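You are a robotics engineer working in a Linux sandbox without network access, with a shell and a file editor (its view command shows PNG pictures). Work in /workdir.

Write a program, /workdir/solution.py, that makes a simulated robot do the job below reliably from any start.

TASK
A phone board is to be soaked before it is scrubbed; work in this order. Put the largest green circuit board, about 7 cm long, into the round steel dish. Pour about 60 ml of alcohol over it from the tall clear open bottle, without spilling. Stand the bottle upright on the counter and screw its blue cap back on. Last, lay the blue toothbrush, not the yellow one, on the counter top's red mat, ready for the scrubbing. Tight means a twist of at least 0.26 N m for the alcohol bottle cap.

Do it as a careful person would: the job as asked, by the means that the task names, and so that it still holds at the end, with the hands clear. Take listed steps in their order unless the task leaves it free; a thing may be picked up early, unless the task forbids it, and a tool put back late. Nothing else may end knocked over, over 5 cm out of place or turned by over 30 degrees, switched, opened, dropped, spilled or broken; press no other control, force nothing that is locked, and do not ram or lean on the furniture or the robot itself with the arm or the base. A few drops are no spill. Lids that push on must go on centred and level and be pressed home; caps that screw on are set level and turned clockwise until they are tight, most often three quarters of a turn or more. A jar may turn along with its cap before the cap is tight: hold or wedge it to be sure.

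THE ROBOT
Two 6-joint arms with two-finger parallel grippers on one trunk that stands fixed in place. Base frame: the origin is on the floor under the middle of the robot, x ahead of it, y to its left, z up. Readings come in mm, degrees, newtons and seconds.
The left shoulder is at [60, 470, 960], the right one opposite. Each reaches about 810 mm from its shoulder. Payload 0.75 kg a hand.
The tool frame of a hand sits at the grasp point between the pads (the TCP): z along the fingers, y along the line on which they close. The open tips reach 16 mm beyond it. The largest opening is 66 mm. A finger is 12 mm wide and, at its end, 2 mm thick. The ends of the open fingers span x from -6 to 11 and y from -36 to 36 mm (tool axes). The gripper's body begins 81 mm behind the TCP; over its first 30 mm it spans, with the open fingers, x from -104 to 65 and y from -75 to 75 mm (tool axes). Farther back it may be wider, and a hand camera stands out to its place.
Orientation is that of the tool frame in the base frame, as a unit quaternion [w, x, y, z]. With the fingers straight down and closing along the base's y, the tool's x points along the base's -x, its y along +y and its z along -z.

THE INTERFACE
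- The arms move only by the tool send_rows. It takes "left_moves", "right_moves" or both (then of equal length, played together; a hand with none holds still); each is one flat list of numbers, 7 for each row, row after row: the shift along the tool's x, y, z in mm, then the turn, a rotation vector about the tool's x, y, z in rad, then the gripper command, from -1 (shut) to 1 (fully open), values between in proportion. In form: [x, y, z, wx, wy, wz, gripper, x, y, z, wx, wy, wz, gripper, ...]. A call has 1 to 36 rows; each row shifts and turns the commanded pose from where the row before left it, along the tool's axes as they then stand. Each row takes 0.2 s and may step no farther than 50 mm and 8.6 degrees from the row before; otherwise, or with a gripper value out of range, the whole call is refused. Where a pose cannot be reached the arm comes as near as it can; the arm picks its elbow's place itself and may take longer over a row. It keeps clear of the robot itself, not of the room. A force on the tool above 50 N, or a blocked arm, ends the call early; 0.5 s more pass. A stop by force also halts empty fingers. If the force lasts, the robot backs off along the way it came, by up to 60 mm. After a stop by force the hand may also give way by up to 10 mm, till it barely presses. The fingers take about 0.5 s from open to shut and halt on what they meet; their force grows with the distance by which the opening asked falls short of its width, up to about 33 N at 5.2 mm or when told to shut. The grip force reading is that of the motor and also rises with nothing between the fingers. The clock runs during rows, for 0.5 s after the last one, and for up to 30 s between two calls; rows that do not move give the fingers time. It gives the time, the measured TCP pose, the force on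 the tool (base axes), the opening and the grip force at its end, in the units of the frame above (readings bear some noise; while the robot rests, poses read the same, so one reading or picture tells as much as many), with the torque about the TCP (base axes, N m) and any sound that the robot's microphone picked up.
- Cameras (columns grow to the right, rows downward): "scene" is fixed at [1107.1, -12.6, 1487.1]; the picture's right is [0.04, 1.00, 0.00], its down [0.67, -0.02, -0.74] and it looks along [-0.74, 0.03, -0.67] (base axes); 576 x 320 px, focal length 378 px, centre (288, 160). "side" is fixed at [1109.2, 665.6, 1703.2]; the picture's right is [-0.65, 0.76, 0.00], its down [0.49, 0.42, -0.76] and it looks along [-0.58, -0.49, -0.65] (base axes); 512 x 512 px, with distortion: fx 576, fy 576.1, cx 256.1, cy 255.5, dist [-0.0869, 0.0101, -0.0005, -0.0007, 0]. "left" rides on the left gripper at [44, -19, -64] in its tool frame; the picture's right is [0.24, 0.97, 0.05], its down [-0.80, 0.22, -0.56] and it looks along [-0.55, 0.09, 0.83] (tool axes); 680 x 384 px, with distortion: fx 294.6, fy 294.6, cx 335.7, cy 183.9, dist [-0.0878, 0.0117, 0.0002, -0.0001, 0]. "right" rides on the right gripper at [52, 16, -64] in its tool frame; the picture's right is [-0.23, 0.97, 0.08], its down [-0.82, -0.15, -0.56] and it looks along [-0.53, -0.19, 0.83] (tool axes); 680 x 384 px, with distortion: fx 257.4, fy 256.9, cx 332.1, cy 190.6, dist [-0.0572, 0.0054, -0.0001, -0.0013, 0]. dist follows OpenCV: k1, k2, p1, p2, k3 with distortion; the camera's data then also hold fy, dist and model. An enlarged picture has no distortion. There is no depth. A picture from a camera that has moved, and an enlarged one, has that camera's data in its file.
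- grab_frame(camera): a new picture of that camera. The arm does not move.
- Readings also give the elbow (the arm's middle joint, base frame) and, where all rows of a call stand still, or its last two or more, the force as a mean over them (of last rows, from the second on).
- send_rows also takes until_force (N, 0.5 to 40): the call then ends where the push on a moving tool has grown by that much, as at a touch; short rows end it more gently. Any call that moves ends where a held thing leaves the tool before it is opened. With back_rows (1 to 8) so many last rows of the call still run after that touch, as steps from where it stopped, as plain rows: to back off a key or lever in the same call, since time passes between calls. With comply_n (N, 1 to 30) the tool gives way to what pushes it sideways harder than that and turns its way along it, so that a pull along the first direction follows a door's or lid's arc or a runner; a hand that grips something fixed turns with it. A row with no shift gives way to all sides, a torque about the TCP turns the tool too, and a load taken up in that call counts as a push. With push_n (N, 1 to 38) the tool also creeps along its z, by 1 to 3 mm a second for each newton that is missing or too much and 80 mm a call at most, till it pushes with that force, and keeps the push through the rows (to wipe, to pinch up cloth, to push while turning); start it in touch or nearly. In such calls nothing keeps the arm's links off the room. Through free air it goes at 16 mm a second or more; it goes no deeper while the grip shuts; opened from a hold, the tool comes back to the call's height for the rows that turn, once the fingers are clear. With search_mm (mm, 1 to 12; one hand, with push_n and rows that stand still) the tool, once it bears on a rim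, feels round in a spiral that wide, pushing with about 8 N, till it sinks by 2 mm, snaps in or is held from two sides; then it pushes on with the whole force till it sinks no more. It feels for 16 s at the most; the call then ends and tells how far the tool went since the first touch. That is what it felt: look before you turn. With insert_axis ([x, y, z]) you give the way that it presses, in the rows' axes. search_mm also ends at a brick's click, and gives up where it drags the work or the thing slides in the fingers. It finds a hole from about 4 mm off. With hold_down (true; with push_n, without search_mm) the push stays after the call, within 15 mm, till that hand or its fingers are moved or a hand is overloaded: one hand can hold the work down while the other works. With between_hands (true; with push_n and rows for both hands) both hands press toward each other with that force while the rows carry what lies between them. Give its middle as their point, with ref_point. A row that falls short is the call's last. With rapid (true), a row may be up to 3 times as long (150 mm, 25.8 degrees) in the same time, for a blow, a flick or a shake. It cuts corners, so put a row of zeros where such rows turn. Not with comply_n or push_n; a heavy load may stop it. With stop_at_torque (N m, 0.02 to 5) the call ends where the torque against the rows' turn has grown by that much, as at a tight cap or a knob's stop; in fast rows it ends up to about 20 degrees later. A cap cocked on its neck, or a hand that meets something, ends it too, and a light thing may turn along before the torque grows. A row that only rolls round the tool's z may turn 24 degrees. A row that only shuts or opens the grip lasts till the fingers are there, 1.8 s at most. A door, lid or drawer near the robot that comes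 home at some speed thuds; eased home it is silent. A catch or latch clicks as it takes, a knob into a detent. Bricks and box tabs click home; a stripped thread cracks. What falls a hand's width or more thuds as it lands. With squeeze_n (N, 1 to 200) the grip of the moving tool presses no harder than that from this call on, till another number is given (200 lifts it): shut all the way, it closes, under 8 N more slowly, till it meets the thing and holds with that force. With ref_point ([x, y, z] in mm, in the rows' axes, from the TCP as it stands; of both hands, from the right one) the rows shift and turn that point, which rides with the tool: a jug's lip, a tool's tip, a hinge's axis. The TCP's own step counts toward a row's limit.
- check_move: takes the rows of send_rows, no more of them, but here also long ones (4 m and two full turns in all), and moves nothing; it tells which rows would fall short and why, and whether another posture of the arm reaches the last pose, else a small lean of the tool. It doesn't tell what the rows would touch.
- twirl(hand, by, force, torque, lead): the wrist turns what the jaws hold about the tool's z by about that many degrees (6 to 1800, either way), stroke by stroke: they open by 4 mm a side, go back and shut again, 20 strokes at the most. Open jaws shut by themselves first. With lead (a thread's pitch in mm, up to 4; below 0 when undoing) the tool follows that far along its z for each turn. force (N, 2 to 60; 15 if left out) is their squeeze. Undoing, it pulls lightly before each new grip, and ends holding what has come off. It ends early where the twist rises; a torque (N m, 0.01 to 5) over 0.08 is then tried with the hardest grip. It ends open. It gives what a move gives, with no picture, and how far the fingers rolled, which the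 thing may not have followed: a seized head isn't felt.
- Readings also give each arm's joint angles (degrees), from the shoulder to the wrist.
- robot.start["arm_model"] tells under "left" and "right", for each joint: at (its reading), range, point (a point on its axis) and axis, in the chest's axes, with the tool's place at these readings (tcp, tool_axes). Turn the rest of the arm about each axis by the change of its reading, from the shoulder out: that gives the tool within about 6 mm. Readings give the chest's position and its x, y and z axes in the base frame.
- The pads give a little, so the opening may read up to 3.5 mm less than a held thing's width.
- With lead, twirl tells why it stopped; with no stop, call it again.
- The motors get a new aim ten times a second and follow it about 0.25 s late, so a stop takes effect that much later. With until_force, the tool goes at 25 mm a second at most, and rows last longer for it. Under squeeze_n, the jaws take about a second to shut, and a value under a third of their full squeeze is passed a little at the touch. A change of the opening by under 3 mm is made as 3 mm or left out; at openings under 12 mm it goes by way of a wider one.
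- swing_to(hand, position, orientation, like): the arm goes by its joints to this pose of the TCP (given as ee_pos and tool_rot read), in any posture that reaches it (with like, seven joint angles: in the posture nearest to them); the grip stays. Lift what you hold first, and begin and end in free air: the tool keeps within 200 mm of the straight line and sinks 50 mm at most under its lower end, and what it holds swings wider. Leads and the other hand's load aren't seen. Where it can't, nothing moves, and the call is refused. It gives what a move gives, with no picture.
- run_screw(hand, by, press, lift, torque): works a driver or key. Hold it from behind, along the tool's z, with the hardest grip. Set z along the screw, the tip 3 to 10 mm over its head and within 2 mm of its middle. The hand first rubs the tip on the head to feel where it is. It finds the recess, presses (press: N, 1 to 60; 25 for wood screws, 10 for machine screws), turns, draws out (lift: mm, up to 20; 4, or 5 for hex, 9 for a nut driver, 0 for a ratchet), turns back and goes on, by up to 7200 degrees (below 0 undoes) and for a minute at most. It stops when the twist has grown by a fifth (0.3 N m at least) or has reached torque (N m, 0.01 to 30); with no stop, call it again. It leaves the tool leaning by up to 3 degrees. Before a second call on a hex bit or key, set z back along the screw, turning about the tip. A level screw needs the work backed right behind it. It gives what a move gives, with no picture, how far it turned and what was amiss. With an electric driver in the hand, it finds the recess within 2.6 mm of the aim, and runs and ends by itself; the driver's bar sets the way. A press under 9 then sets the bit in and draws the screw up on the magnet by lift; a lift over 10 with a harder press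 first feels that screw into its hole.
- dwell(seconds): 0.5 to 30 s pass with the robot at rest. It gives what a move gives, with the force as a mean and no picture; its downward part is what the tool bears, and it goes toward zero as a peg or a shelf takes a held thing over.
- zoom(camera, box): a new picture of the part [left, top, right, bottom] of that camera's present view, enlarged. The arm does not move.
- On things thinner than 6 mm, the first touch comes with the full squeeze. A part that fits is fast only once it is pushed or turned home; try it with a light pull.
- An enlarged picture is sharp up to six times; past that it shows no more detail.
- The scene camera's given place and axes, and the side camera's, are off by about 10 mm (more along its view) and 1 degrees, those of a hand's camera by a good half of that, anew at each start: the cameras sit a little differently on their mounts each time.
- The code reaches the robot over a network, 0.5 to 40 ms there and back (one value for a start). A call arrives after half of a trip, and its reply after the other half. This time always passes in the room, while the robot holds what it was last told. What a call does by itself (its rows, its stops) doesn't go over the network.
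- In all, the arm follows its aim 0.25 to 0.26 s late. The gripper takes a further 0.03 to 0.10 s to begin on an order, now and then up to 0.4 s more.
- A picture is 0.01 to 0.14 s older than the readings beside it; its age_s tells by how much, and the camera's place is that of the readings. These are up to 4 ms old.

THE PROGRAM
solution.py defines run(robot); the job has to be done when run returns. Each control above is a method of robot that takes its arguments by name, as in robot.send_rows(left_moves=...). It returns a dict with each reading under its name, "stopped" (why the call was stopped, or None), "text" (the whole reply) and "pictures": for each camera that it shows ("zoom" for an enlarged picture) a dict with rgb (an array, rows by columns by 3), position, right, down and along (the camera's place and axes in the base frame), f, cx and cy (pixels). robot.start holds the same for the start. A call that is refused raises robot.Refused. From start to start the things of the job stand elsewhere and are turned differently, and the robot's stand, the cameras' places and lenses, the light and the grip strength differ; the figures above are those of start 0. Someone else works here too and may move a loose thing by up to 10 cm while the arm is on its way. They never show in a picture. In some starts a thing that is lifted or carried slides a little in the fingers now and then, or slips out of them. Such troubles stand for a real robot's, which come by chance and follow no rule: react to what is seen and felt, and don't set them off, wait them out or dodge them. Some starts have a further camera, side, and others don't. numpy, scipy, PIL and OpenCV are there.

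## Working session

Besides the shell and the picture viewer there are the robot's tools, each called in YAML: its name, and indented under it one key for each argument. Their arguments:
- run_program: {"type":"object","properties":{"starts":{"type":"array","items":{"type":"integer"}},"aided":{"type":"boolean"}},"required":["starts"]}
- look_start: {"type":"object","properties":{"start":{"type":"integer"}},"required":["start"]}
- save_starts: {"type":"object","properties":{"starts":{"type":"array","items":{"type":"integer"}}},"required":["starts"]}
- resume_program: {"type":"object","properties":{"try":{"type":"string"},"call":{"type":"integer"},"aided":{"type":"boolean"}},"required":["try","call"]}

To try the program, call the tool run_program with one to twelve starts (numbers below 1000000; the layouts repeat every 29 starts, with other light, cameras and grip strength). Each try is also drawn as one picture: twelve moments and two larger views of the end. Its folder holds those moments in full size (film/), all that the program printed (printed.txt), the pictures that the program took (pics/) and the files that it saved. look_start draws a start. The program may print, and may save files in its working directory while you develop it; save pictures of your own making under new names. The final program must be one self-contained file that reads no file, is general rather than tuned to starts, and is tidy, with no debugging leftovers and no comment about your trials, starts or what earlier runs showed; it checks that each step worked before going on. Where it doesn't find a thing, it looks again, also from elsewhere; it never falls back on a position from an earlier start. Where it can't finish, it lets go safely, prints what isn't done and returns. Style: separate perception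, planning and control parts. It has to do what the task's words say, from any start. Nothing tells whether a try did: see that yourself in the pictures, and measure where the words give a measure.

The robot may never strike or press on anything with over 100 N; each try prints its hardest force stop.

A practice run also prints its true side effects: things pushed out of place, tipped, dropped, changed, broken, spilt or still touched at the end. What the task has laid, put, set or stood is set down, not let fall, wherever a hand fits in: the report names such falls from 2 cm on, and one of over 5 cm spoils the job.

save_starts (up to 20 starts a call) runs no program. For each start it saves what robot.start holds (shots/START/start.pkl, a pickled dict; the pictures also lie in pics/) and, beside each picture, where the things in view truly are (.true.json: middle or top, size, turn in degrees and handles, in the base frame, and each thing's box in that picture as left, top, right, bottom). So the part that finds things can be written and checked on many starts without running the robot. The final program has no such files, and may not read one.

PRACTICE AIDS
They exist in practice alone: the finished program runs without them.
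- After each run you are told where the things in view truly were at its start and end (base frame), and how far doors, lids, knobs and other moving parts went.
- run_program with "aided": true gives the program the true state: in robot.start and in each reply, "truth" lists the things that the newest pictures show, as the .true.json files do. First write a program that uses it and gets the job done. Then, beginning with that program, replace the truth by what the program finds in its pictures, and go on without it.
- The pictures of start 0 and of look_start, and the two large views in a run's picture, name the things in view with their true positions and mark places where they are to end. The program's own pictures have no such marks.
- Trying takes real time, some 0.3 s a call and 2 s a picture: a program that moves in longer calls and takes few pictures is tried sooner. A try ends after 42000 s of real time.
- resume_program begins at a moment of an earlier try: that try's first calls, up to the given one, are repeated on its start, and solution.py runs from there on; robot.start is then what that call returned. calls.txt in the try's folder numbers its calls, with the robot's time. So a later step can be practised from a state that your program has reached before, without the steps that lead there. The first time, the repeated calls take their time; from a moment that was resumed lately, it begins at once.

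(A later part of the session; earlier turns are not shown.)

```bash
cd /workdir && cat src/40_level.py src/50_plan.py
```

```text
def far_wall(view, bottle, angles, heights):
    """The inside of the bottle's far wall, seen through its shoulder and rolled out flat.

    Returns its log colours (heights by angles) and a mask of what is in sight.
    """
    eye = apply(inverse(bottle), view.eye)
    around, z = np.meshgrid(np.radians(heading(-eye) + angles), heights)
    radius = BOTTLE_RADIUS - BOTTLE_WALL / 2
    points = np.stack([radius * np.cos(around), radius * np.sin(around), z], -1)
    rays = eye - points
    across = -2 * (points * rays)[..., :2].sum(-1) / (rays[..., :2] ** 2).sum(-1)
    over_label = z + across * rays[..., 2] > TOP_STRIPE[1] + 1
    pixels = view.project(apply(bottle, points)).astype(np.float32)
    logs = np.log(cv2.remap(view.rgb, pixels, None, cv2.INTER_CUBIC) + np.float32(10))
    return logs, over_label & np.isfinite(view.sample("dark", pixels))


def line_scores(evidence, angles, step):
    """For each row of a rolled-out wall, the mean evidence along its best slanted circle."""
    rows, columns = np.indices(evidence.shape, np.float32)
    scores = []
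    for slant in np.arange(-3, 3.1, 0.25) / step:
        lines = cv2.remap(evidence.astype(np.float32), columns,
                          rows + np.float32(slant * np.sin(np.radians(angles))), cv2.INTER_LINEAR)
        scores.append(np.nansum(lines, 1) / (np.isfinite(lines).sum(1) + 0.2 * len(angles)))
    return np.max(scores, 0)


def volume_seen(view, bottle, least, most, step=0.2):
    """The millilitres in the upright bottle, within limits; None if they don't show clearly.

    The label hides the level from the side. From above, the liquid shows against the far
    wall as a step to a lighter, greener shade, which is measured from the label's top stripe.
    """
    bottle, support = fit_outline("bottle", [view], bottle, [3, 3, 3, 2, 2, 0], (7, 4, 2, 1.5))
    angles, heights = np.arange(-50, 50, 0.5), np.arange(16, 92, step)
    logs, in_sight = far_wall(view, bottle, angles, heights)

    def drop(picture, mm, columns):
        return -ndimage.gaussian_filter(picture, (mm / step, columns), (1, 0)) / step

    light = ndimage.gaussian_filter(logs.mean(2), 1)
    stripe = line_scores(ramp(drop(light, 0.5, 1), 0, 1), angles, step)
    stripe = heights[np.argmax(stripe * (np.abs(heights - TOP_STRIPE[0]) < 3))]
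    volumes = (heights + TOP_STRIPE[0] - stripe - 2) * np.pi * (BOTTLE_RADIUS - BOTTLE_WALL) ** 2 / 1000
    unlettered = cv2.morphologyEx(light, cv2.MORPH_CLOSE,
                                  cv2.getStructuringElement(cv2.MORPH_ELLIPSE, (15, 15)))
    evidence = (np.clip(drop(unlettered, 0.4, 2) / 0.12, -1, 1)
                + np.clip(drop(logs @ [-1, 1.4, -0.4], 1, 4) / 0.025, -1, 1))
    scores = line_scores(np.where(in_sight, evidence, np.nan), angles, step)
    scores *= (least < volumes) & (volumes < most) & (heights < stripe - 3)
    volume = volumes[scores.argmax()]
    margin = scores.max() - scores[np.abs(volumes - volume) > 6].max()
    note("wall", support, stripe, volume, scores.max(), margin, lambda: (logs, in_sight, drop(unlettered, 0.4, 2), drop(logs @ [-1, 1.4, -0.4], 1, 4), scores))
    return volume if support > 0.5 and margin > 0.25 else None


# ======================================================================================
# Planning
# ======================================================================================

WIDEST_GAP = 66.0
FINGERTIP = np.array([3.0, 0.0, 16.0])
PLATFORM_FRONT, PLATFORM_TOP = 202.0, 872.0
CLUTTER_HEIGHT = 112.0
SAFE_TILT = 66.0
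ROW_SECONDS, PAUSE_ROWS = 0.2, 4
# The flow over the lip in ml/s for each squared millilitre of excess, and the usual lag in ml.
WEIR_FLOW, LIP_LAG = 0.009, 11.0

# The board's own edge is too thin to pinch, so the fingertips take the connector at its end.
CONNECTOR = np.array([-31.5, 6.7, 1.0])
# Side grasps of the bottle, as (cost, the fingers' dip, their height).
BOTTLE_GRASPS = [(0, 22, 64), (12, 10, 75), (18, 25, 78), (30, 10, 88)]
# The cap's underside in the tool frame, and the wrist's roll at either end of a stroke.
CAP_IN_TOOL, WRIST_STROKE = np.array([0.0, 0.0, 19.0]), 160.0


@dataclass(frozen=True)
class Handling:
    """How a thing is handled: the fingers' gaps, their squeeze in N and the way down."""

    look_gap: float
    take_gap: float
    good_gaps: tuple
    free_gap: float
    squeeze: float
    hover: float


HANDLING = {"board": Handling(66, 18, (6, 9.5), 14, 14, 58),
            "bottle": Handling(66, 66, (47, 60), 66, 25, 14),
            "cap": Handling(48, 48, (25, 32), 42, 18, 26),
            "brush": Handling(44, 28, (6, 18), 22, 18, 36)}
# Upright cylinders (x, radius, height) that enclose each thing.
HULLS = {"board": [(-14, 29, 4), (14, 29, 4)], "dish": [(0, 50, 43)], "cap": [(0, 15.5, 16)],
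         "bottle": [(0, 29.5, 106), (0, 25, 114), (0, 20, 122), (0, 15.5, 151)],
         "brush": [(x, 9, 14) for x in range(-84, 85, 14)], "mat": []}
# Points on the skin of the things that are carried.
SKINS = {"board": wire(box((-31, 31), (-21, 21), (0, 4)), 22),
         "brush": wire(box((-92, 92), (-5, 5), (2, 12)), 22),
         "cap": np.vstack([circle(CAP_RADIUS, z, 10) for z in (0, CAP_HEIGHT)]),
         "bottle": np.vstack([circle(np.interp(z, *BOTTLE_PROFILE), z, 12)
                              for z in (0, 25, 50, 75, 96, 103, 110, 117, 124, 148)])}
# Hand poses (x, y, z, azimuth, dip, roll) of the left arm, mirrored for the right, which
# cover the counter and turn every joint enough for the calibration.
SURVEY = [(410, 400, 1160, 30, 50, -160), (590, 370, 1040, 0, 40, 140),
          (380, 80, 1160, 20, 40, 180), (360, 280, 1040, 20, 40, 160),
          (340, 280, 1160, -40, 50, 60), (470, 400, 1040, -20, 40, 0),
          (300, 60, 1160, 0, 70, 60), (520, 290, 1040, -50, 80, -100),
          (310, -20, 1080, -10, 40, 0), (420, 390, 1160, -80, 50, 180),
          (440, 380, 1160, -50, 40, 180), (360, 380, 1160, -20, 50, -140)]
REST = (340, 400, 1090, -55, 90, 0)


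def mirrored(hand, x, y, z, azimuth, dip, roll):
    side = 1 if hand == "left" else -1
    return pose(pointing(side * azimuth, dip, side * roll), [x, side * y, z])


def posture_for(arm, tool):
    """The usual posture, with the wrist pitched down, for a tool pose."""
    for q in arm.model.postures(tool)[:1]:
        if arm.model.slack(q) > 0:
            return q
    raise Trouble(f"the {arm.hand} arm doesn't reach")


def rest_posture(arm):
    return posture_for(arm, mirrored(arm.hand, *REST))


def fine_steps(model, a, b, mm, degrees):
    """Postures after a up to b, so close that the tool steps at most mm and degrees."""
    count = int(np.abs(b - a).max() / (2 * degrees)) + 1
    while True:
        steps = np.linspace(a, b, count + 1)
        tools = [model.tool(q) for q in steps]
        worst = np.max([np.divide(apart(*pair), (mm, degrees)) for pair in zip(tools, tools[1:])])
        if worst <= 1:
            return list(steps[1:])
        count = int(count * worst) + 1


def trace(model, q, tools):
    """Postures that lead from q in straight lines through the tool poses, or None."""
    path = []
    for before, after in zip([model.tool(q), *tools], tools):
        for tool in between(before, after, 15, 5):
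            nearest = model.solve(tool, q)
            if nearest is None or np.abs(nearest - q).max() > 16:
                return None
            path.append(q := nearest)
    return path


def lifting(arm, height):
    """Postures that lift the tool straight up, by less where the arm's reach ends."""
    paths = (trace(arm.model, arm.goal, [shifted(arm.tool, share * height * UP)])
             for share in (1, 0.7, 0.4))
    return next((path for path in paths if path), [arm.goal])


def top_grasp(tips, yaw, lean=0.0, roll=0.0):
    """Tool pose in a thing's frame, from above, with the fingertips at a point."""
    turn = rot("x", roll) @ pointing(yaw, 90 - lean)
    return pose(turn, tips + 6 * abs(np.sin(np.radians(lean))) * UP) @ pose(None, -FINGERTIP)


def side_grasp(azimuth, dip, height):
    """Tool pose in the bottle's frame."""
    return pose(pointing(azimuth, dip), height * UP) @ pose(None, [0, 0, 4])


def backed_off(tool):
    """The pose from which a side grasp is approached."""
    return shifted(tool, 12 * UP - 70 * unit(tool[:3, 2] * [1, 1, 0]))


def dipping(dish, yaw, slope):
    """The board's frame with its far end on the dish's floor and the hand leaning off the rim."""
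    return (pose(rot("z", yaw), dish[:3, 3]) @ pose(rot("y", slope), [35, -6, DISH_FLOOR + 1])
            @ pose(None, [-34, 0, 0]))


def capping(shoulder, bottle, cap, height, tilt=0.0, slide=0.0):
    """The tool pose that holds the cap at a height over the lip, with the wrist wound back.

    cap is its underside's place in the tool. The cap is tilted down toward the shoulder, about
    the lip's near edge, and shifted that way by the slide.
    """
    level = pointing(180, 90, -WRIST_STROKE)
    return (pose(rot("z", heading(shoulder - bottle[:3, 3])), apply(bottle, BOTTLE_HEIGHT * UP))
            @ pose(rot("y", tilt), [NECK_RADIUS + slide, 0, height])
            @ pose(level, -level @ cap - [NECK_RADIUS, 0, 0]))


def pouring(dish, azimuth, tilt):
    """The bottle's frame when tipped toward an azimuth, with its lip low over the dish."""
    back = np.interp(tilt, [0, 30, SAFE_TILT], [82, 42, 14])
    frame = pose(rot("y", tilt), [-back, 0, 0]) @ pose(None, [-NECK_RADIUS, 0, -BOTTLE_HEIGHT])
    heights = np.arange(BOTTLE_HEIGHT)
    x, _, z = apply(frame, np.c_[np.interp(heights, *BOTTLE_PROFILE), 0 * heights, heights]).T
    floor = np.interp(-x - DISH_RADIUS, [4, 9, 11], [DISH_HEIGHT + 7, DISH_HEIGHT, 14])
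    return pose(rot("z", azimuth), dish[:3, 3] + np.max(floor - z) * UP) @ frame


def volume_kept(tilt):
    """The millilitres that stay in the bottle when it is held at a tilt for long."""
    z = np.arange(1.5, BOTTLE_HEIGHT)
    radii = np.interp(z, *BOTTLE_PROFILE) - BOTTLE_WALL
    edge = np.clip((radii[-1] - (BOTTLE_HEIGHT - z) / np.tan(np.radians(tilt))) / radii, -1, 1)
    return np.sum(radii ** 2 * (np.arccos(edge) - edge * np.sqrt(1 - edge ** 2))) / 1000


def tilt_keeping(volume):
    return brentq(lambda tilt: volume_kept(tilt) - np.clip(volume, 5, 250), 60, 110)


def volume_after(volume, tilts, lag):
    """What is left after one row at each tilt; lag is the excess that clings to the lip."""
    for tilt in tilts:
        volume -= ROW_SECONDS * WEIR_FLOW * max(volume - volume_kept(tilt) - lag, 0) ** 2
    return volume


def lag_shown(volume, tilts, rest):
    """The lag that explains the rest which was seen after a pour."""
    return min(np.arange(-20, 45, 0.5), key=lambda lag: abs(volume_after(volume, tilts, lag) - rest))


def dose_tilts(volume, rest, lag):
    """Tilts, one a row, that pour a volume down to a rest: the slow way in and the way out."""
    brim = tilt_keeping(volume)

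    def profile(top):
        return ([*np.arange(brim - 3, brim), *np.linspace(brim, top, int((top - brim) / 0.36) + 2)],
                [*[top] * 14, *(top - np.cumsum([1, 2, 3, 3, 3, 3]))])

    def excess(top):
        way_in, way_out = profile(top)
        return volume_after(volume, [*way_in, *[top] * PAUSE_ROWS, *way_out], lag) - rest

    return profile(min(brim + np.arange(0.5, 13, 0.05), key=lambda top: abs(excess(top))))


@lru_cache
def hand_points(model, gap):
    body = body_parts(gap, model.mount[:3, 3])
    return np.unique(np.vstack([wire(part, 18) for part in finger_parts(gap)]
                               + [wire(part, 28) for part in body]), axis=0)


def arm_points(model, q, gap):
    """Points on the hand and along the forearm, and the radius that goes with each."""
    elbow, wrist, tool = model.links(q)
    hand = apply(tool, hand_points(model, round(gap)))
    return np.vstack([hand, np.linspace(wrist, elbow, 9)]), np.r_[np.zeros(len(hand)), [42] * 9]


@dataclass(order=True)
class Choice:
    """A planned way to take or put a thing: the posture to start from and the pose to reach."""

    cost: float
    q: np.ndarray = field(compare=False)
    tool: np.ndarray = field(compare=False)


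NO_WAY = Choice(np.inf, None, None)


class Planner:
    """Chooses grasps and collision-free paths. It only reads the arms' state."""

    def __init__(self, scene):
        self.scene = scene

    def checker(self, arm, gap=None, held=None, skip=(), others=()):
        """A function that tells a posture's distance from known things and from clutter.

        held is the carried thing's (name, frame in the tool); others are postures that the
        other arm is going to take.
        """
        scene = self.scene
        gap = arm.gap if gap is None else gap
        skip = {*skip, *(held or ())[:1]}
        hulls = np.array([[*apply(frame, [x, 0, height]), radius]
                          for name, frame in scene.things.items() if name not in skip
                          for x, radius, height in HULLS[name]] + [[0, 0, 0, 0]])
        other_points, other_radii = map(np.concatenate, zip(*(
            arm_points(arm.other.model, q, WIDEST_GAP) for q in others or [arm.other.q])))
        trees = [(cKDTree(other_points[other_radii == r]), r) for r in np.unique(other_radii)]

        def room(q):
            points, radii = arm_points(arm.model, q, gap)
            if held:
                points = np.vstack([points, apply(arm.model.tool(q) @ held[1], SKINS[held[0]])])
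                radii = np.r_[radii, np.zeros(len(points) - len(radii))]
            x, y, z = points.T
            aside = np.hypot(x[:, None] - hulls[:, 0], y[:, None] - hulls[:, 1]) - hulls[:, 3]
            known = [np.maximum(aside, z[:, None] - hulls[:, 2]).min(1), z - scene.counter + 12,
                     np.maximum(x - PLATFORM_FRONT, z - PLATFORM_TOP)]
            known += [tree.query(points, distance_upper_bound=140)[0] - r for tree, r in trees]
            clutter = np.maximum(scene.ground.read(scene.ground.clutter_distance, points),
                                 z - scene.counter - CLUTTER_HEIGHT)
            return np.array([np.min(known - radii), np.min(clutter - radii)])

        return room

    @staticmethod
    def risk(arm, room, path):
        """The cost of passing close to things or to joint limits; infinite for a collision."""
        if path is None:
            return np.inf
        known, clutter = np.min([room(q) for q in path[::-2]], axis=0)
        slack = min(min(arm.model.slack(q), abs(q[4]) - 10) for q in path)
        if known < 2 or slack < 0:
            return np.inf
        return 4 * max(12 - known, 0) + 2 * max(4 - clutter, 0) + 2 * max(9 - slack, 0)

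    def approach(self, arm, room, options, back, wrists=(1,)):
        """The best of several (cost, tool pose), reached in a straight line from back(pose).

        wrists holds the signs that the wrist's pitch may have.
        """
        best = NO_WAY
        for cost, tool in sorted(options, key=lambda option: option[0]):
            if cost >= best.cost:
                break
            for q in arm.model.postures(back(tool)):
                if arm.model.slack(q) > 2 and np.sign(q[4]) in wrists:
                    path = trace(arm.model, q, [tool])
                    total = cost + 8 * (q[4] < 0) + self.risk(arm, room, path and [q, *path])
                    best = min(best, Choice(total, q, tool))
        return best

    def route(self, arm, goal):
        """Postures from the arm's present one to a goal, over whatever stands between."""
        room = self.checker(arm, held=arm.held)
        ends = [arm.goal, goal]
        need = np.min([[28, 12], room(ends[0]) - 3, room(ends[1]) - 3], axis=0)
        best = (-np.inf, None)
        for via, lift in itertools.product(([], [rest_posture(arm)]), (0, 50, 110, 180, 260)):
            path = [self.raised(arm, ends[0], lift), *via, self.raised(arm, goal, lift), goal]
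            spare = min(np.min(room(q) - need) for a, b in zip([ends[0], *path], path)
                        for q in fine_steps(arm.model, a, b, 25, 12))
            if spare >= 0:
                return path
            best = max(best, (spare, path), key=lambda pair: pair[0])
        if best[0] < -6:
            raise Trouble(f"the {arm.hand} arm has no free way")
        return best[1]

    def raised(self, arm, q, height):
        """A posture like q with the tool at least so high over the counter."""
        tool = arm.model.tool(q)
        lift = max(self.scene.counter + height - tool[2, 3], 0) * UP
        inward = unit((arm.model.shoulder - tool[:3, 3]) * [1, 1, 0])
        found = (arm.model.solve(shifted(tool, lift + pull * inward), q) for pull in (0, 20, 50, 90))
        return next((p for p in found if p is not None), q) if lift.any() else q

    def vantage(self, arm, target, dip, distance, avoid=(), others=(), beside=None):
        """A posture from which the arm's camera sees a target, but not along given azimuths.

        beside is a second point that is to show in the picture, to one side of the target.
        """
        room = self.checker(arm, held=arm.held, others=others)
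        blockers, radii = arm_points(arm.other.model, arm.other.q, arm.other.gap)
        if "bottle" in self.scene.things:
            bottle = apply(self.scene.things["bottle"], np.outer(range(0, 150, 25), UP))
            if norm(bottle - target).min() > 30:
                blockers, radii = np.vstack([blockers, bottle]), np.r_[radii, [29] * len(bottle)]
        options = []
        for azimuth, drop in itertools.product(range(-180, 180, 15), (0, -6, 12)):
            sight = pointing(azimuth, dip - drop)[:, 2]
            nearer = (target - blockers) @ sight > 40
            free = (norm(np.cross(blockers - target, sight)) - radii)[nearer].min(initial=99)
            cost = 8 * abs(drop) + 8 * max(55 - free, 0)
            cost += sum(8 * max(60 - abs(wrap(azimuth - other)), 0) for other in avoid)
            for roll in range(0, 360, 30):
                camera = pose(pointing(azimuth, dip - drop, roll) @ rot("x", -18),
                              target - distance * sight)
                _, y, z = apply(inverse(camera), target if beside is None else beside)
                total = cost + 2000 * max(abs(y / z + 0.3) - 0.12, 0)
                for q in arm.model.postures(camera @ inverse(arm.model.mount))[:1]:
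                    if arm.model.slack(q) > 5 and q[4] > 15:
                        options.append((total + np.abs(q - arm.q) @ [1, 1, 1, 0.5, 0.5, 0.3], q))
        for _, q in sorted(options, key=lambda option: option[0]):
            if np.all(room(q) > [32, 15]):
                return q
        raise Trouble(f"the {arm.hand} camera finds no place to look from")

    def place(self, arm, name, grasp):
        """Where to put down the board or the brush, which is held with a given grasp."""
        room = self.checker(arm, HANDLING[name].free_gap, (name, inverse(grasp)),
                            ["dish"] if name == "board" else [])
        if name == "board":
            options = [(3 * (slope - 16), dipping(self.scene.things["dish"], yaw, slope) @ grasp)
                       for yaw in range(0, 360, 10) for slope in (16, 22, 28)]
            options = [(cost + 0.02 * apart(tool, arm.tool)[1], tool) for cost, tool in options]
        else:
            mat = self.scene.things["mat"]
            front = -np.sign(mat[0, 1])
            options = [(abs(roll) + abs(skew) + abs(shift - 6), mat
                        @ pose(rot("z", yaw + skew) @ rot("x", roll), [0, front * shift, 7])
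                        @ shifted(grasp, -5 * UP))
                       for yaw in (0, 180) for roll in range(-49, 50, 7)
                       for shift, skew in ((6, 0), (6, 10), (6, -10), (18, 0), (18, 6), (18, -6), (28, 0))]
        return self.approach(arm, room, options, lambda t: shifted(t, HANDLING[name].hover * UP))

    def pick(self, arm, name):
        """How to take the board, the cap or the brush from the counter while the other arm rests.

        The board had best point away from the camera, and the cap's axis is that of the wrist.
        """
        if name == "board":
            grasps = [(3 * lean + 8 * abs(roll) + 10 * (way > 0),
                       top_grasp(CONNECTOR, 90 + 90 * way, way * lean, roll))
                      for way in (1, -1) for lean in (0, 8, 16) for roll in (0, -4, 4, -8, 8)]
        elif name == "brush":
            grasps = [(0.2 * x + 0.5 * abs(lean) + 1.5 * abs(roll),
                       top_grasp((x, 0, 0.22 * abs(roll)), yaw, lean, roll))
                      for x in (10, 40) for yaw in (0, 180) for lean in range(-30, 31, 15)
                      for roll in (-16, -8, 0, 8, 16)]
        else:
            grasps = [(0, pose(pointing(yaw, 90), CAP_IN_TOOL)) for yaw in range(0, 360, 15)]
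        room_to_look, room = (self.checker(arm, gap, skip=[name], others=[rest_posture(arm.other)])
                              for gap in (HANDLING[name].look_gap, HANDLING[name].take_gap))
        best = NO_WAY
        for cost, grasp in sorted(grasps, key=lambda option: option[0]):
            tool = self.scene.things[name] @ grasp
            cost += 0.03 * apart(tool, arm.tool)[1]
            if cost < best.cost:
                choice = self.approach(arm, room, [(cost, tool)], lambda t: shifted(t, 55 * UP))
                if choice.cost < best.cost and name != "cap":
                    choice.cost += 0.2 * self.risk(arm, room_to_look, [choice.q])
                    choice.cost += self.place(arm, name, grasp).cost
                best = min(best, choice)
        return best

    def room_round_bottle(self, arm):
        return self.checker(arm, WIDEST_GAP, skip=["bottle"], others=[rest_posture(arm.other)])

    def side_approach(self, arm, cost, dip, height, wrists=(1, -1)):
        """The best side grasp of the standing bottle with the fingers at a dip and a height."""
        bottle = self.scene.things["bottle"][:3, 3]
        outward = heading(bottle - arm.model.shoulder)
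        options = [(cost + 0.2 * abs(abs(swing) - 30),
                    pose(None, bottle) @ side_grasp(outward + swing, dip, height))
                   for swing in range(-72, 73, 6)]
        return self.approach(arm, self.room_round_bottle(arm), options, backed_off, wrists)

    def steady(self, holder):
        """How to hold the standing bottle, if the other hand can fetch the cap and turn it there."""
        capper = holder.other
        over = shifted(top_grasp((BOTTLE_HEIGHT + 22) * UP, 0), self.scene.things["bottle"][:3, 3])
        if capper.model.solve(over, capper.q) is None:
            return NO_WAY
        choice = self.side_approach(holder, 0, 10, 72)
        if choice.cost < np.inf and self.scene.on_counter("cap"):
            choice.cost += self.pick(capper, "cap").cost
        return choice if choice.cost < np.inf else NO_WAY

    def take_bottle(self, arm, spots, to_pour):
        """How to take the bottle so as to stand it at one of the spots, after a pour or at once.

        A grasp that pours but then reaches no spot will do at a pinch.
        """
        best = NO_WAY
        for choice in sorted(self.side_approach(arm, *style, [wrist])
                             for style in BOTTLE_GRASPS for wrist in (1, -1)):
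            if choice >= best:
                break
            q = arm.model.solve(choice.tool, choice.q)
            grasp = inverse(self.scene.things["bottle"]) @ choice.tool
            if to_pour:
                cost, frames = self.pour(arm, q, grasp)
                choice.cost += cost
                if choice >= best:
                    continue
                q = self.carry(arm, q, grasp, frames(0))[-1]
            if self.stand(arm, q, grasp, spots) is None:
                choice.cost += 40 if to_pour else np.inf
            best = min(best, choice)
        return best

    def carry(self, arm, q, grasp, bottle):
        """Postures that carry the upright bottle to a frame, as low as is free; or None."""
        room = self.checker(arm, held=("bottle", inverse(grasp)))
        ends = [arm.model.tool(q) @ inverse(grasp), bottle]
        for height in (14, 32, 60, 125):
            over = [shifted(end, (self.scene.counter + height - end[2, 3]) * UP) for end in ends]
            path = trace(arm.model, q, [frame @ grasp for frame in (*over, bottle)])
            if path:
                need = np.min([[14, 8], room(path[0]) - 2, room(path[-1]) - 2], axis=0)
                if all(np.all(room(step) >= need) for step in path):
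                    return path
        return None

    def pour(self, arm, q, grasp):
        """The best way to pour from posture q: its cost, and the bottle's frame by its tilt."""
        dish = self.scene.things["dish"]
        room = self.checker(arm, held=("bottle", inverse(grasp)), skip=["dish", "board"])
        ways = []
        for azimuth, spin in itertools.product(range(-180, 180, 15), (-60, -40, 40, 60)):
            def frames(tilt, azimuth=azimuth, spin=spin):
                return pouring(dish, azimuth, tilt) @ pose(rot("z", spin - heading(grasp[:3, 2])))

            swing = abs(wrap(azimuth + spin - heading(arm.model.tool(q)[:3, 2])))
            first = arm.model.solve(frames(0) @ grasp, q) if swing < 100 else None
            if first is not None:
                tools = [frames(tilt) @ grasp for tilt in range(0, 105, 8)]
                risk = self.risk(arm, room, trace(arm.model, first, tools))
                ways.append((risk + 0.1 * swing + 0.3 * (60 - abs(spin)), frames, tools))
        for cost, frames, tools in sorted(ways, key=lambda way: way[0]):
            path = self.carry(arm, q, grasp, frames(0)) if cost < np.inf else None
            if path and trace(arm.model, path[-1], tools):
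                return cost, frames
        return np.inf, None

    def capping_spots(self, holder):
        """Places on bare counter where both hands can work on the bottle, as (cost, place)."""
        ground, things = self.scene.ground, self.scene.things
        places = grid((280, -240), (560, 200), 14).reshape(-1, 2)

        def gap_to(*points):
            return np.min([norm(places - point[:2]) for point in points], axis=0)

        brush, mat = (gap_to(*apply(things[name], box((-70, 0, 70), [0], [0])))
                      for name in ("brush", "mat"))
        cap, dish = gap_to(things["cap"][:3, 3]), gap_to(things["dish"][:3, 3])
        bare = ground.read(ground.bare_radius, places)
        excess = np.maximum([gap_to(holder.other.model.shoulder) - 480, 115 - cap, 115 - dish,
                             110 - brush, 170 - mat, 55 - bare], 0)
        costs = [0.4, 0.6, 0.5, 0.5, 0.3, 1.0] @ excess
        free = np.flatnonzero((bare > 38) & (cap > 75) & (dish > 88) & (brush > 60))
        spots = []
        for index in free[np.argsort(costs[free])]:
            place = np.array([*places[index], self.scene.counter])
            later = Planner(replace(self.scene, things={**things, "bottle": pose(None, place)}))
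            cost = costs[index] + later.steady(holder).cost
            if cost < np.inf:
                spots.append((cost, place))
            if len(spots) == 16:
                break
        return spots

    def stand(self, arm, q, grasp, spots):
        """The best frame at one of the spots to stand the held bottle at and leave it; or None."""
        room = self.room_round_bottle(arm)
        now = arm.model.tool(q) @ inverse(grasp)
        options = [(cost + 0.1 * abs(swing) + 0.03 * norm(place - now[:3, 3]),
                    pose(rot("z", heading(now[:3, 0]) + swing), place))
                   for cost, place in spots for swing in range(-96, 97, 8)]
        best = (np.inf, None)
        for cost, frame in sorted(options, key=lambda option: option[0]):
            if cost + 3 >= best[0]:
                break
            tool = frame @ grasp
            path = trace(arm.model, q, [tool])
            if path:
                cost += self.risk(arm, room, trace(arm.model, path[-1], [tool, backed_off(tool)]))
                if cost < best[0] and self.carry(arm, q, grasp, frame):
                    best = (cost, frame)
        note("stand", best[0], len(spots))
        return best[1]
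```

```bash
cd /workdir && cat src/60_control.py
```

```text
# ======================================================================================
# Control
# ======================================================================================

class Arm:
    """Moves one arm along joint paths, making up for the sag and the play in its joints.

    A joint comes to rest short of its aim by a lead that depends on its load and on the way
    it last moved. The lead's three terms are learnt from the moves in free air; what they
    leave over at the present posture is kept as a trim.
    """

    LEAD = np.array([[0, 0.15, 0], [-0.19, 0.3, 0.13], [-0.1, 0.13, 0.08],
                     [-0.35, 0.14, 0.15], [-0.3, 0.18, 0.2], [0, 0.2, 0]])
    LEAD_DOUBT = np.array([[0.03, 0.1, 0.03]] * 3 + [[0.3, 0.1, 0.2]] * 3)

    def __init__(self, robot, hand):
        self.robot, self.hand = robot, hand
        self.nominal = ArmModel(robot.start, hand)
        self.model = self.nominal
        self.grip, self.held, self.least_gap = 1.0, None, 0.0
        self.other = None
        self.lead = self.LEAD.copy()
        self.doubt = np.array([np.diag(row ** 2) for row in self.LEAD_DOUBT])
        self.read(robot.start)
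        self.forget_aim()

    def call(self, control, **arguments):
        try:
            return control(**arguments)
        except self.robot.Refused as refusal:
            self.forget_aim()
            raise Trouble(f"the robot refused: {refusal}") from refusal

    def read(self, reply):
        """Take in a reply; the rounded joint angles are sharpened by the position reading."""
        q = np.array(reply[self.hand + "_joint angles"])[ArmModel.MOVING]
        place = self.nominal.tool(q)[:3, 3]
        lever = np.transpose([(self.nominal.tool(q + step)[:3, 3] - place) / 0.1
                              for step in 0.1 * np.eye(6)])
        miss = reply[self.hand + "_ee_pos"] - place
        self.q = q + lever.T @ np.linalg.solve(lever @ lever.T + 10 * np.eye(3), miss)
        self.gap = reply[self.hand + "_finger_gap"]
        self.reply = reply

    @property
    def tool(self):
        return self.model.tool(self.q)

    def forget_aim(self):
        """After a stop the robot holds each arm where it is, so its aim can only be guessed."""
        self.goal, self.way, self.trim = self.q.copy(), np.zeros(6), np.zeros(6)
        self.aim, self.aim_known = self._aim_for(self.q), False

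    def _terms(self, q, way):
        load = 1.7 if self.held and self.held[0] == "bottle" else 0.0
        torques = self.nominal.torques(q, load)
        return np.c_[torques, way, way * np.abs(torques)]

    def _aim_for(self, q):
        return q + (self.lead * self._terms(q, self.way)).sum(1) + self.trim

    def _learn(self, moved):
        for joint in np.flatnonzero(moved):
            terms = self._terms(self.q, self.way)[joint]
            surprise = (self.aim - self.q)[joint] - self.lead[joint] @ terms
            if abs(surprise) < 0.7:
                spread = self.doubt[joint] @ terms
                gain = spread / (terms @ spread + 0.02)
                self.lead[joint] += gain * surprise
                self.doubt[joint] -= np.outer(gain, spread)

    def swing(self, q):
        """Go to a posture by the joints; this also makes the robot's command known exactly."""
        self.goal, self.way, self.trim = q, np.zeros(6), np.zeros(6)
        self.aim, self.aim_known = self._aim_for(q), True
        tool = self.nominal.tool(self.aim)
        quaternion = Rotation.from_matrix(tool[:3, :3]).as_quat()[[3, 0, 1, 2]]
        self.read(self.call(self.robot.swing_to, hand=self.hand, position=tool[:3, 3].tolist(),
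                            orientation=quaternion.tolist(), like=np.insert(q, 2, 0).tolist()))

    def regain_aim(self):
        if not self.aim_known:
            with suppress(Trouble):
                self.swing(self.q)

    def send(self, aims, **options):
        """Command these joint aims, one a row."""
        for first in range(0, len(aims), 36):
            rows = []
            for aim in aims[first:first + 36]:
                step = inverse(self.nominal.tool(self.aim)) @ self.nominal.tool(aim)
                rows += [*step[:3, 3], *np.radians(to_rotvec(step[:3, :3])), self.grip]
                self.aim = np.array(aim)
            moves = {self.hand + "_moves": [float(value) for value in rows]}
            self.read(self.call(self.robot.send_rows, **moves, **options))
            note("sent", self.hand, self.aim, self.q, self.goal, self.way)
            if self.reply["stopped"]:
                self.forget_aim()
                self.other.forget_aim()
                raise Trouble(f"the {self.hand} arm stopped: {self.reply['stopped']}")
            if self.lost_load:
                raise Trouble(f"the {self.held[0]} slipped from the {self.hand} hand")

    def play(self, goals):
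        """Pass one goal posture a row."""
        aims = []
        for goal in goals:
            change = goal - self.goal
            self.way = np.clip(self.way + np.clip(change / 0.08, -1, 1), -1, 1)
            self.trim = self.trim * np.exp(-np.abs(change[:5]).max() / 20)
            self.goal = goal
            aims += fine_steps(self.nominal, (aims or [self.aim])[-1], self._aim_for(goal), 49, 8.4)
        self.send(aims + aims[-1:])

    def follow(self, path, mm=36, degrees=7, free=True):
        """Go through the postures of a path, at about mm and degrees a row at the most."""
        steps = [self.goal]
        for q in path:
            steps += fine_steps(self.nominal, steps[-1], q, mm, degrees)
        tools = [self.nominal.tool(q) for q in steps]
        rows = np.maximum([np.divide(apart(*pair), (mm, degrees)).max()
                           for pair in zip(tools, tools[1:])],
                          np.abs(np.diff(steps, axis=0)).max(1) / 12)
        clock = np.r_[0, np.cumsum(rows + 1e-6)]
        pace = np.r_[0.5, np.ones(int(clock[-1])), 0.5]
        ticks = np.cumsum(pace) * clock[-1] / pace.sum()
        goals = np.transpose([np.interp(ticks, clock, joint) for joint in np.transpose(steps)])
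        self.play([*goals, goals[-1]])
        if free and self.aim_known:
            self._learn((np.abs(self.way) == 1) & (np.abs(goals[-1] - goals[-2]) > 0.1))

    def path(self, tools):
        """Postures that lead in straight lines through these tool poses."""
        path = trace(self.model, self.goal, tools)
        if path is None:
            raise Trouble(f"the {self.hand} arm doesn't reach")
        return path

    def line(self, *tools, mm=14, degrees=4, free=True):
        """Move the tool in straight lines through these poses."""
        self.follow(self.path(tools), mm, degrees, free)

    def touch_down(self, tool, beyond=8):
        """Lower the tool to a pose and on, until it or its load rests on something.

        Returns how high above that pose it came to rest.
        """
        height = np.inf
        for depth in range(0, beyond + 1, 2):
            self.line(shifted(tool, -depth * UP), mm=5, free=False)
            before, height = height, self.tool[2, 3] - tool[2, 3]
            note("touch", depth, (self.tool - tool)[:3, 3], self.reply[self.hand + "_ft_force"][2])
            if height + depth > 2.2 and before - height < 0.6:
                break
        self.relax()
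        return height

    def creep(self, tool, mm=1.5):
        """Come to a nearby pose in free air, to within mm sideways.

        Each joint comes from one side, in ever shorter stages, and its aim is trimmed by
        what it missed in the stage before. After a miss it steps back and comes again.
        """
        if np.any(np.greater(apart(self.tool, tool), (90, 25))):
            raise Trouble(f"the {self.hand} hand is far from where it should be")
        goal = self.path([tool])[-1]
        way, span = np.sign(goal - self.q), np.abs(goal - self.goal)
        backs = [np.maximum(0.6 * span, 0.5), np.maximum(0.2 * span, 0.2), 0]
        for _ in range(6):
            for back in backs:
                stage = goal - way * back
                self.play([stage + left * (self.goal - stage) for left in (0.6, 0.3, 0.1, 0)])
                self.trim += 0.6 * np.clip(stage - self.q, -1, 1) * (self.way == way)
            if norm((self.tool - tool)[:3, 3] * [1, 1, 0.5]) < mm:
                break
            backs = [np.array([0.4, 0.8, 0.6, 0.6, 0.6, 0.6]), 0]
        note("creep", _, (self.tool - tool)[:3, 3], apart(self.tool, tool)[1])

    def relax(self):
        """Stay where the arm stands, pressing on nothing."""
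        self.goal, self.way = self.q.copy(), np.zeros(6)
        self.play([self.goal])

    def roll(self, degrees, rows, **options):
        """Turn the tool about its z, leaving the rest of the arm to the robot's own feel.

        Returns the twist on the tool in N m.
        """
        row = [0.0] * 5 + [float(np.radians(degrees) / rows), self.grip]
        moves = {self.hand + "_moves": row * rows + [0.0] * 6 + [self.grip]}
        self.read(self.call(self.robot.send_rows, **moves, **options))
        self.forget_aim()
        if self.reply["stopped"]:
            self.other.read(self.reply)
            self.other.forget_aim()
        note("roll", degrees, self.q[5], self.tool, self.gap, self.reply[self.hand + "_wrist_torque"][2], self.reply["stopped"])
        return -self.tool[:3, 2] @ self.reply[self.hand + "_wrist_torque"]

    def screw_home(self, twist):
        """Turn clockwise, pressing lightly, then on in small steps from where it resists.

        Tells whether the twist was reached, or nearly so while the pads slip, within the stroke.
        """
        room = WRIST_STROKE - self.q[5]
        if room < 5:
            return False
        self.roll(room, int(room / 10) + 1, push_n=5, stop_at_torque=0.2)
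        resists, twists = self.reply["stopped"], []
        while resists and len(twists) < 18 and self.q[5] < WRIST_STROKE + 12:
            twists.append(self.roll(1, 1))
            if twists[-1] > twist or (len(twists) > 5 and min(twists[-5:]) > 0.7 * twist):
                return True
        return False

    def open_to(self, gap):
        grip, self.held = 2 * gap / WIDEST_GAP - 1, None
        if grip != self.grip or abs(gap - self.gap) > 3:
            self.grip = grip
            self.send([self.aim] * 3)

    def shut_on(self, name):
        """Shut the fingers and check by their gap that the thing is between them."""
        self.grip = -1.0
        self.send([self.aim] * 5, squeeze_n=HANDLING[name].squeeze)
        least, most = HANDLING[name].good_gaps
        note("hold", name, self.gap)
        if not least < self.gap < most:
            raise Trouble(f"the {self.hand} hand missed the {name}")

    def squeeze_hard(self):
        self.send([self.aim] * 2, squeeze_n=200)

    def take_hold(self, name, frame):
        """Take a thing at a frame; the fingers move it to their middle as they shut."""
        self.shut_on(name)
        inside = inverse(self.tool) @ frame
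        inside[1, 3] -= apply(inside, CONNECTOR * (name == "board"))[1]
        self.held, self.least_gap = (name, inside), 0.5 * self.gap - 2

    def holds(self, name):
        return bool(self.held) and self.held[0] == name

    @property
    def lost_load(self):
        return bool(self.held) and self.gap < self.least_gap

    @property
    def load(self):
        """The frame of the held thing."""
        return self.tool @ self.held[1]

    @property
    def grasp(self):
        """The tool's pose in the frame of the held thing."""
        return inverse(self.held[1])

    def blockers(self, q, gap):
        """The parts of this hand, as point sets that may hide things from a camera."""
        return [apply(self.model.tool(q), wire(part, 6))
                for part in finger_parts(gap) + body_parts(gap, self.model.mount[:3, 3])]

    def _view(self, picture, hiders):
        postures = self.nominal.postures(picture_pose(picture) @ inverse(self.nominal.mount))
        q = min(postures, key=lambda p: np.abs(p - self.q).sum(), default=self.q)
        view = View(picture, self.model.camera(q), self.hand, q, self.gap)
        view.blockers = hiders
        note("view", view)
        return view

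    def look(self, at_load=False):
        """A picture; what the hand holds is masked out unless that is what it looks at."""
        hiders = self.blockers(self.q, self.gap)[:4]
        if at_load:
            hiders = hiders[int(self.model.mount[1, 3] < 0)::2]
        else:
            hiders += self.other.blockers(self.other.q, self.other.gap)
            hiders += [apply(self.load, SKINS[self.held[0]])] if self.held else []
        reply = self.call(self.robot.grab_frame, camera=self.hand)
        return self._view(reply["pictures"][self.hand], hiders)

    def zoom(self, points):
        """An enlarged picture that holds these points."""
        whole = View(self.robot.start["pictures"][self.hand], self.model.camera(self.q))
        pixels = whole.project(points)
        low = np.clip(pixels.min(0), 0, whole.size - 20)
        high = np.clip(pixels.max(0), low + 20, whole.size)
        reply = self.call(self.robot.zoom, camera=self.hand, box=[int(v) for v in (*low, *high)])
        return self._view(reply["pictures"]["zoom"], self.blockers(self.q, self.gap)[:4])
```

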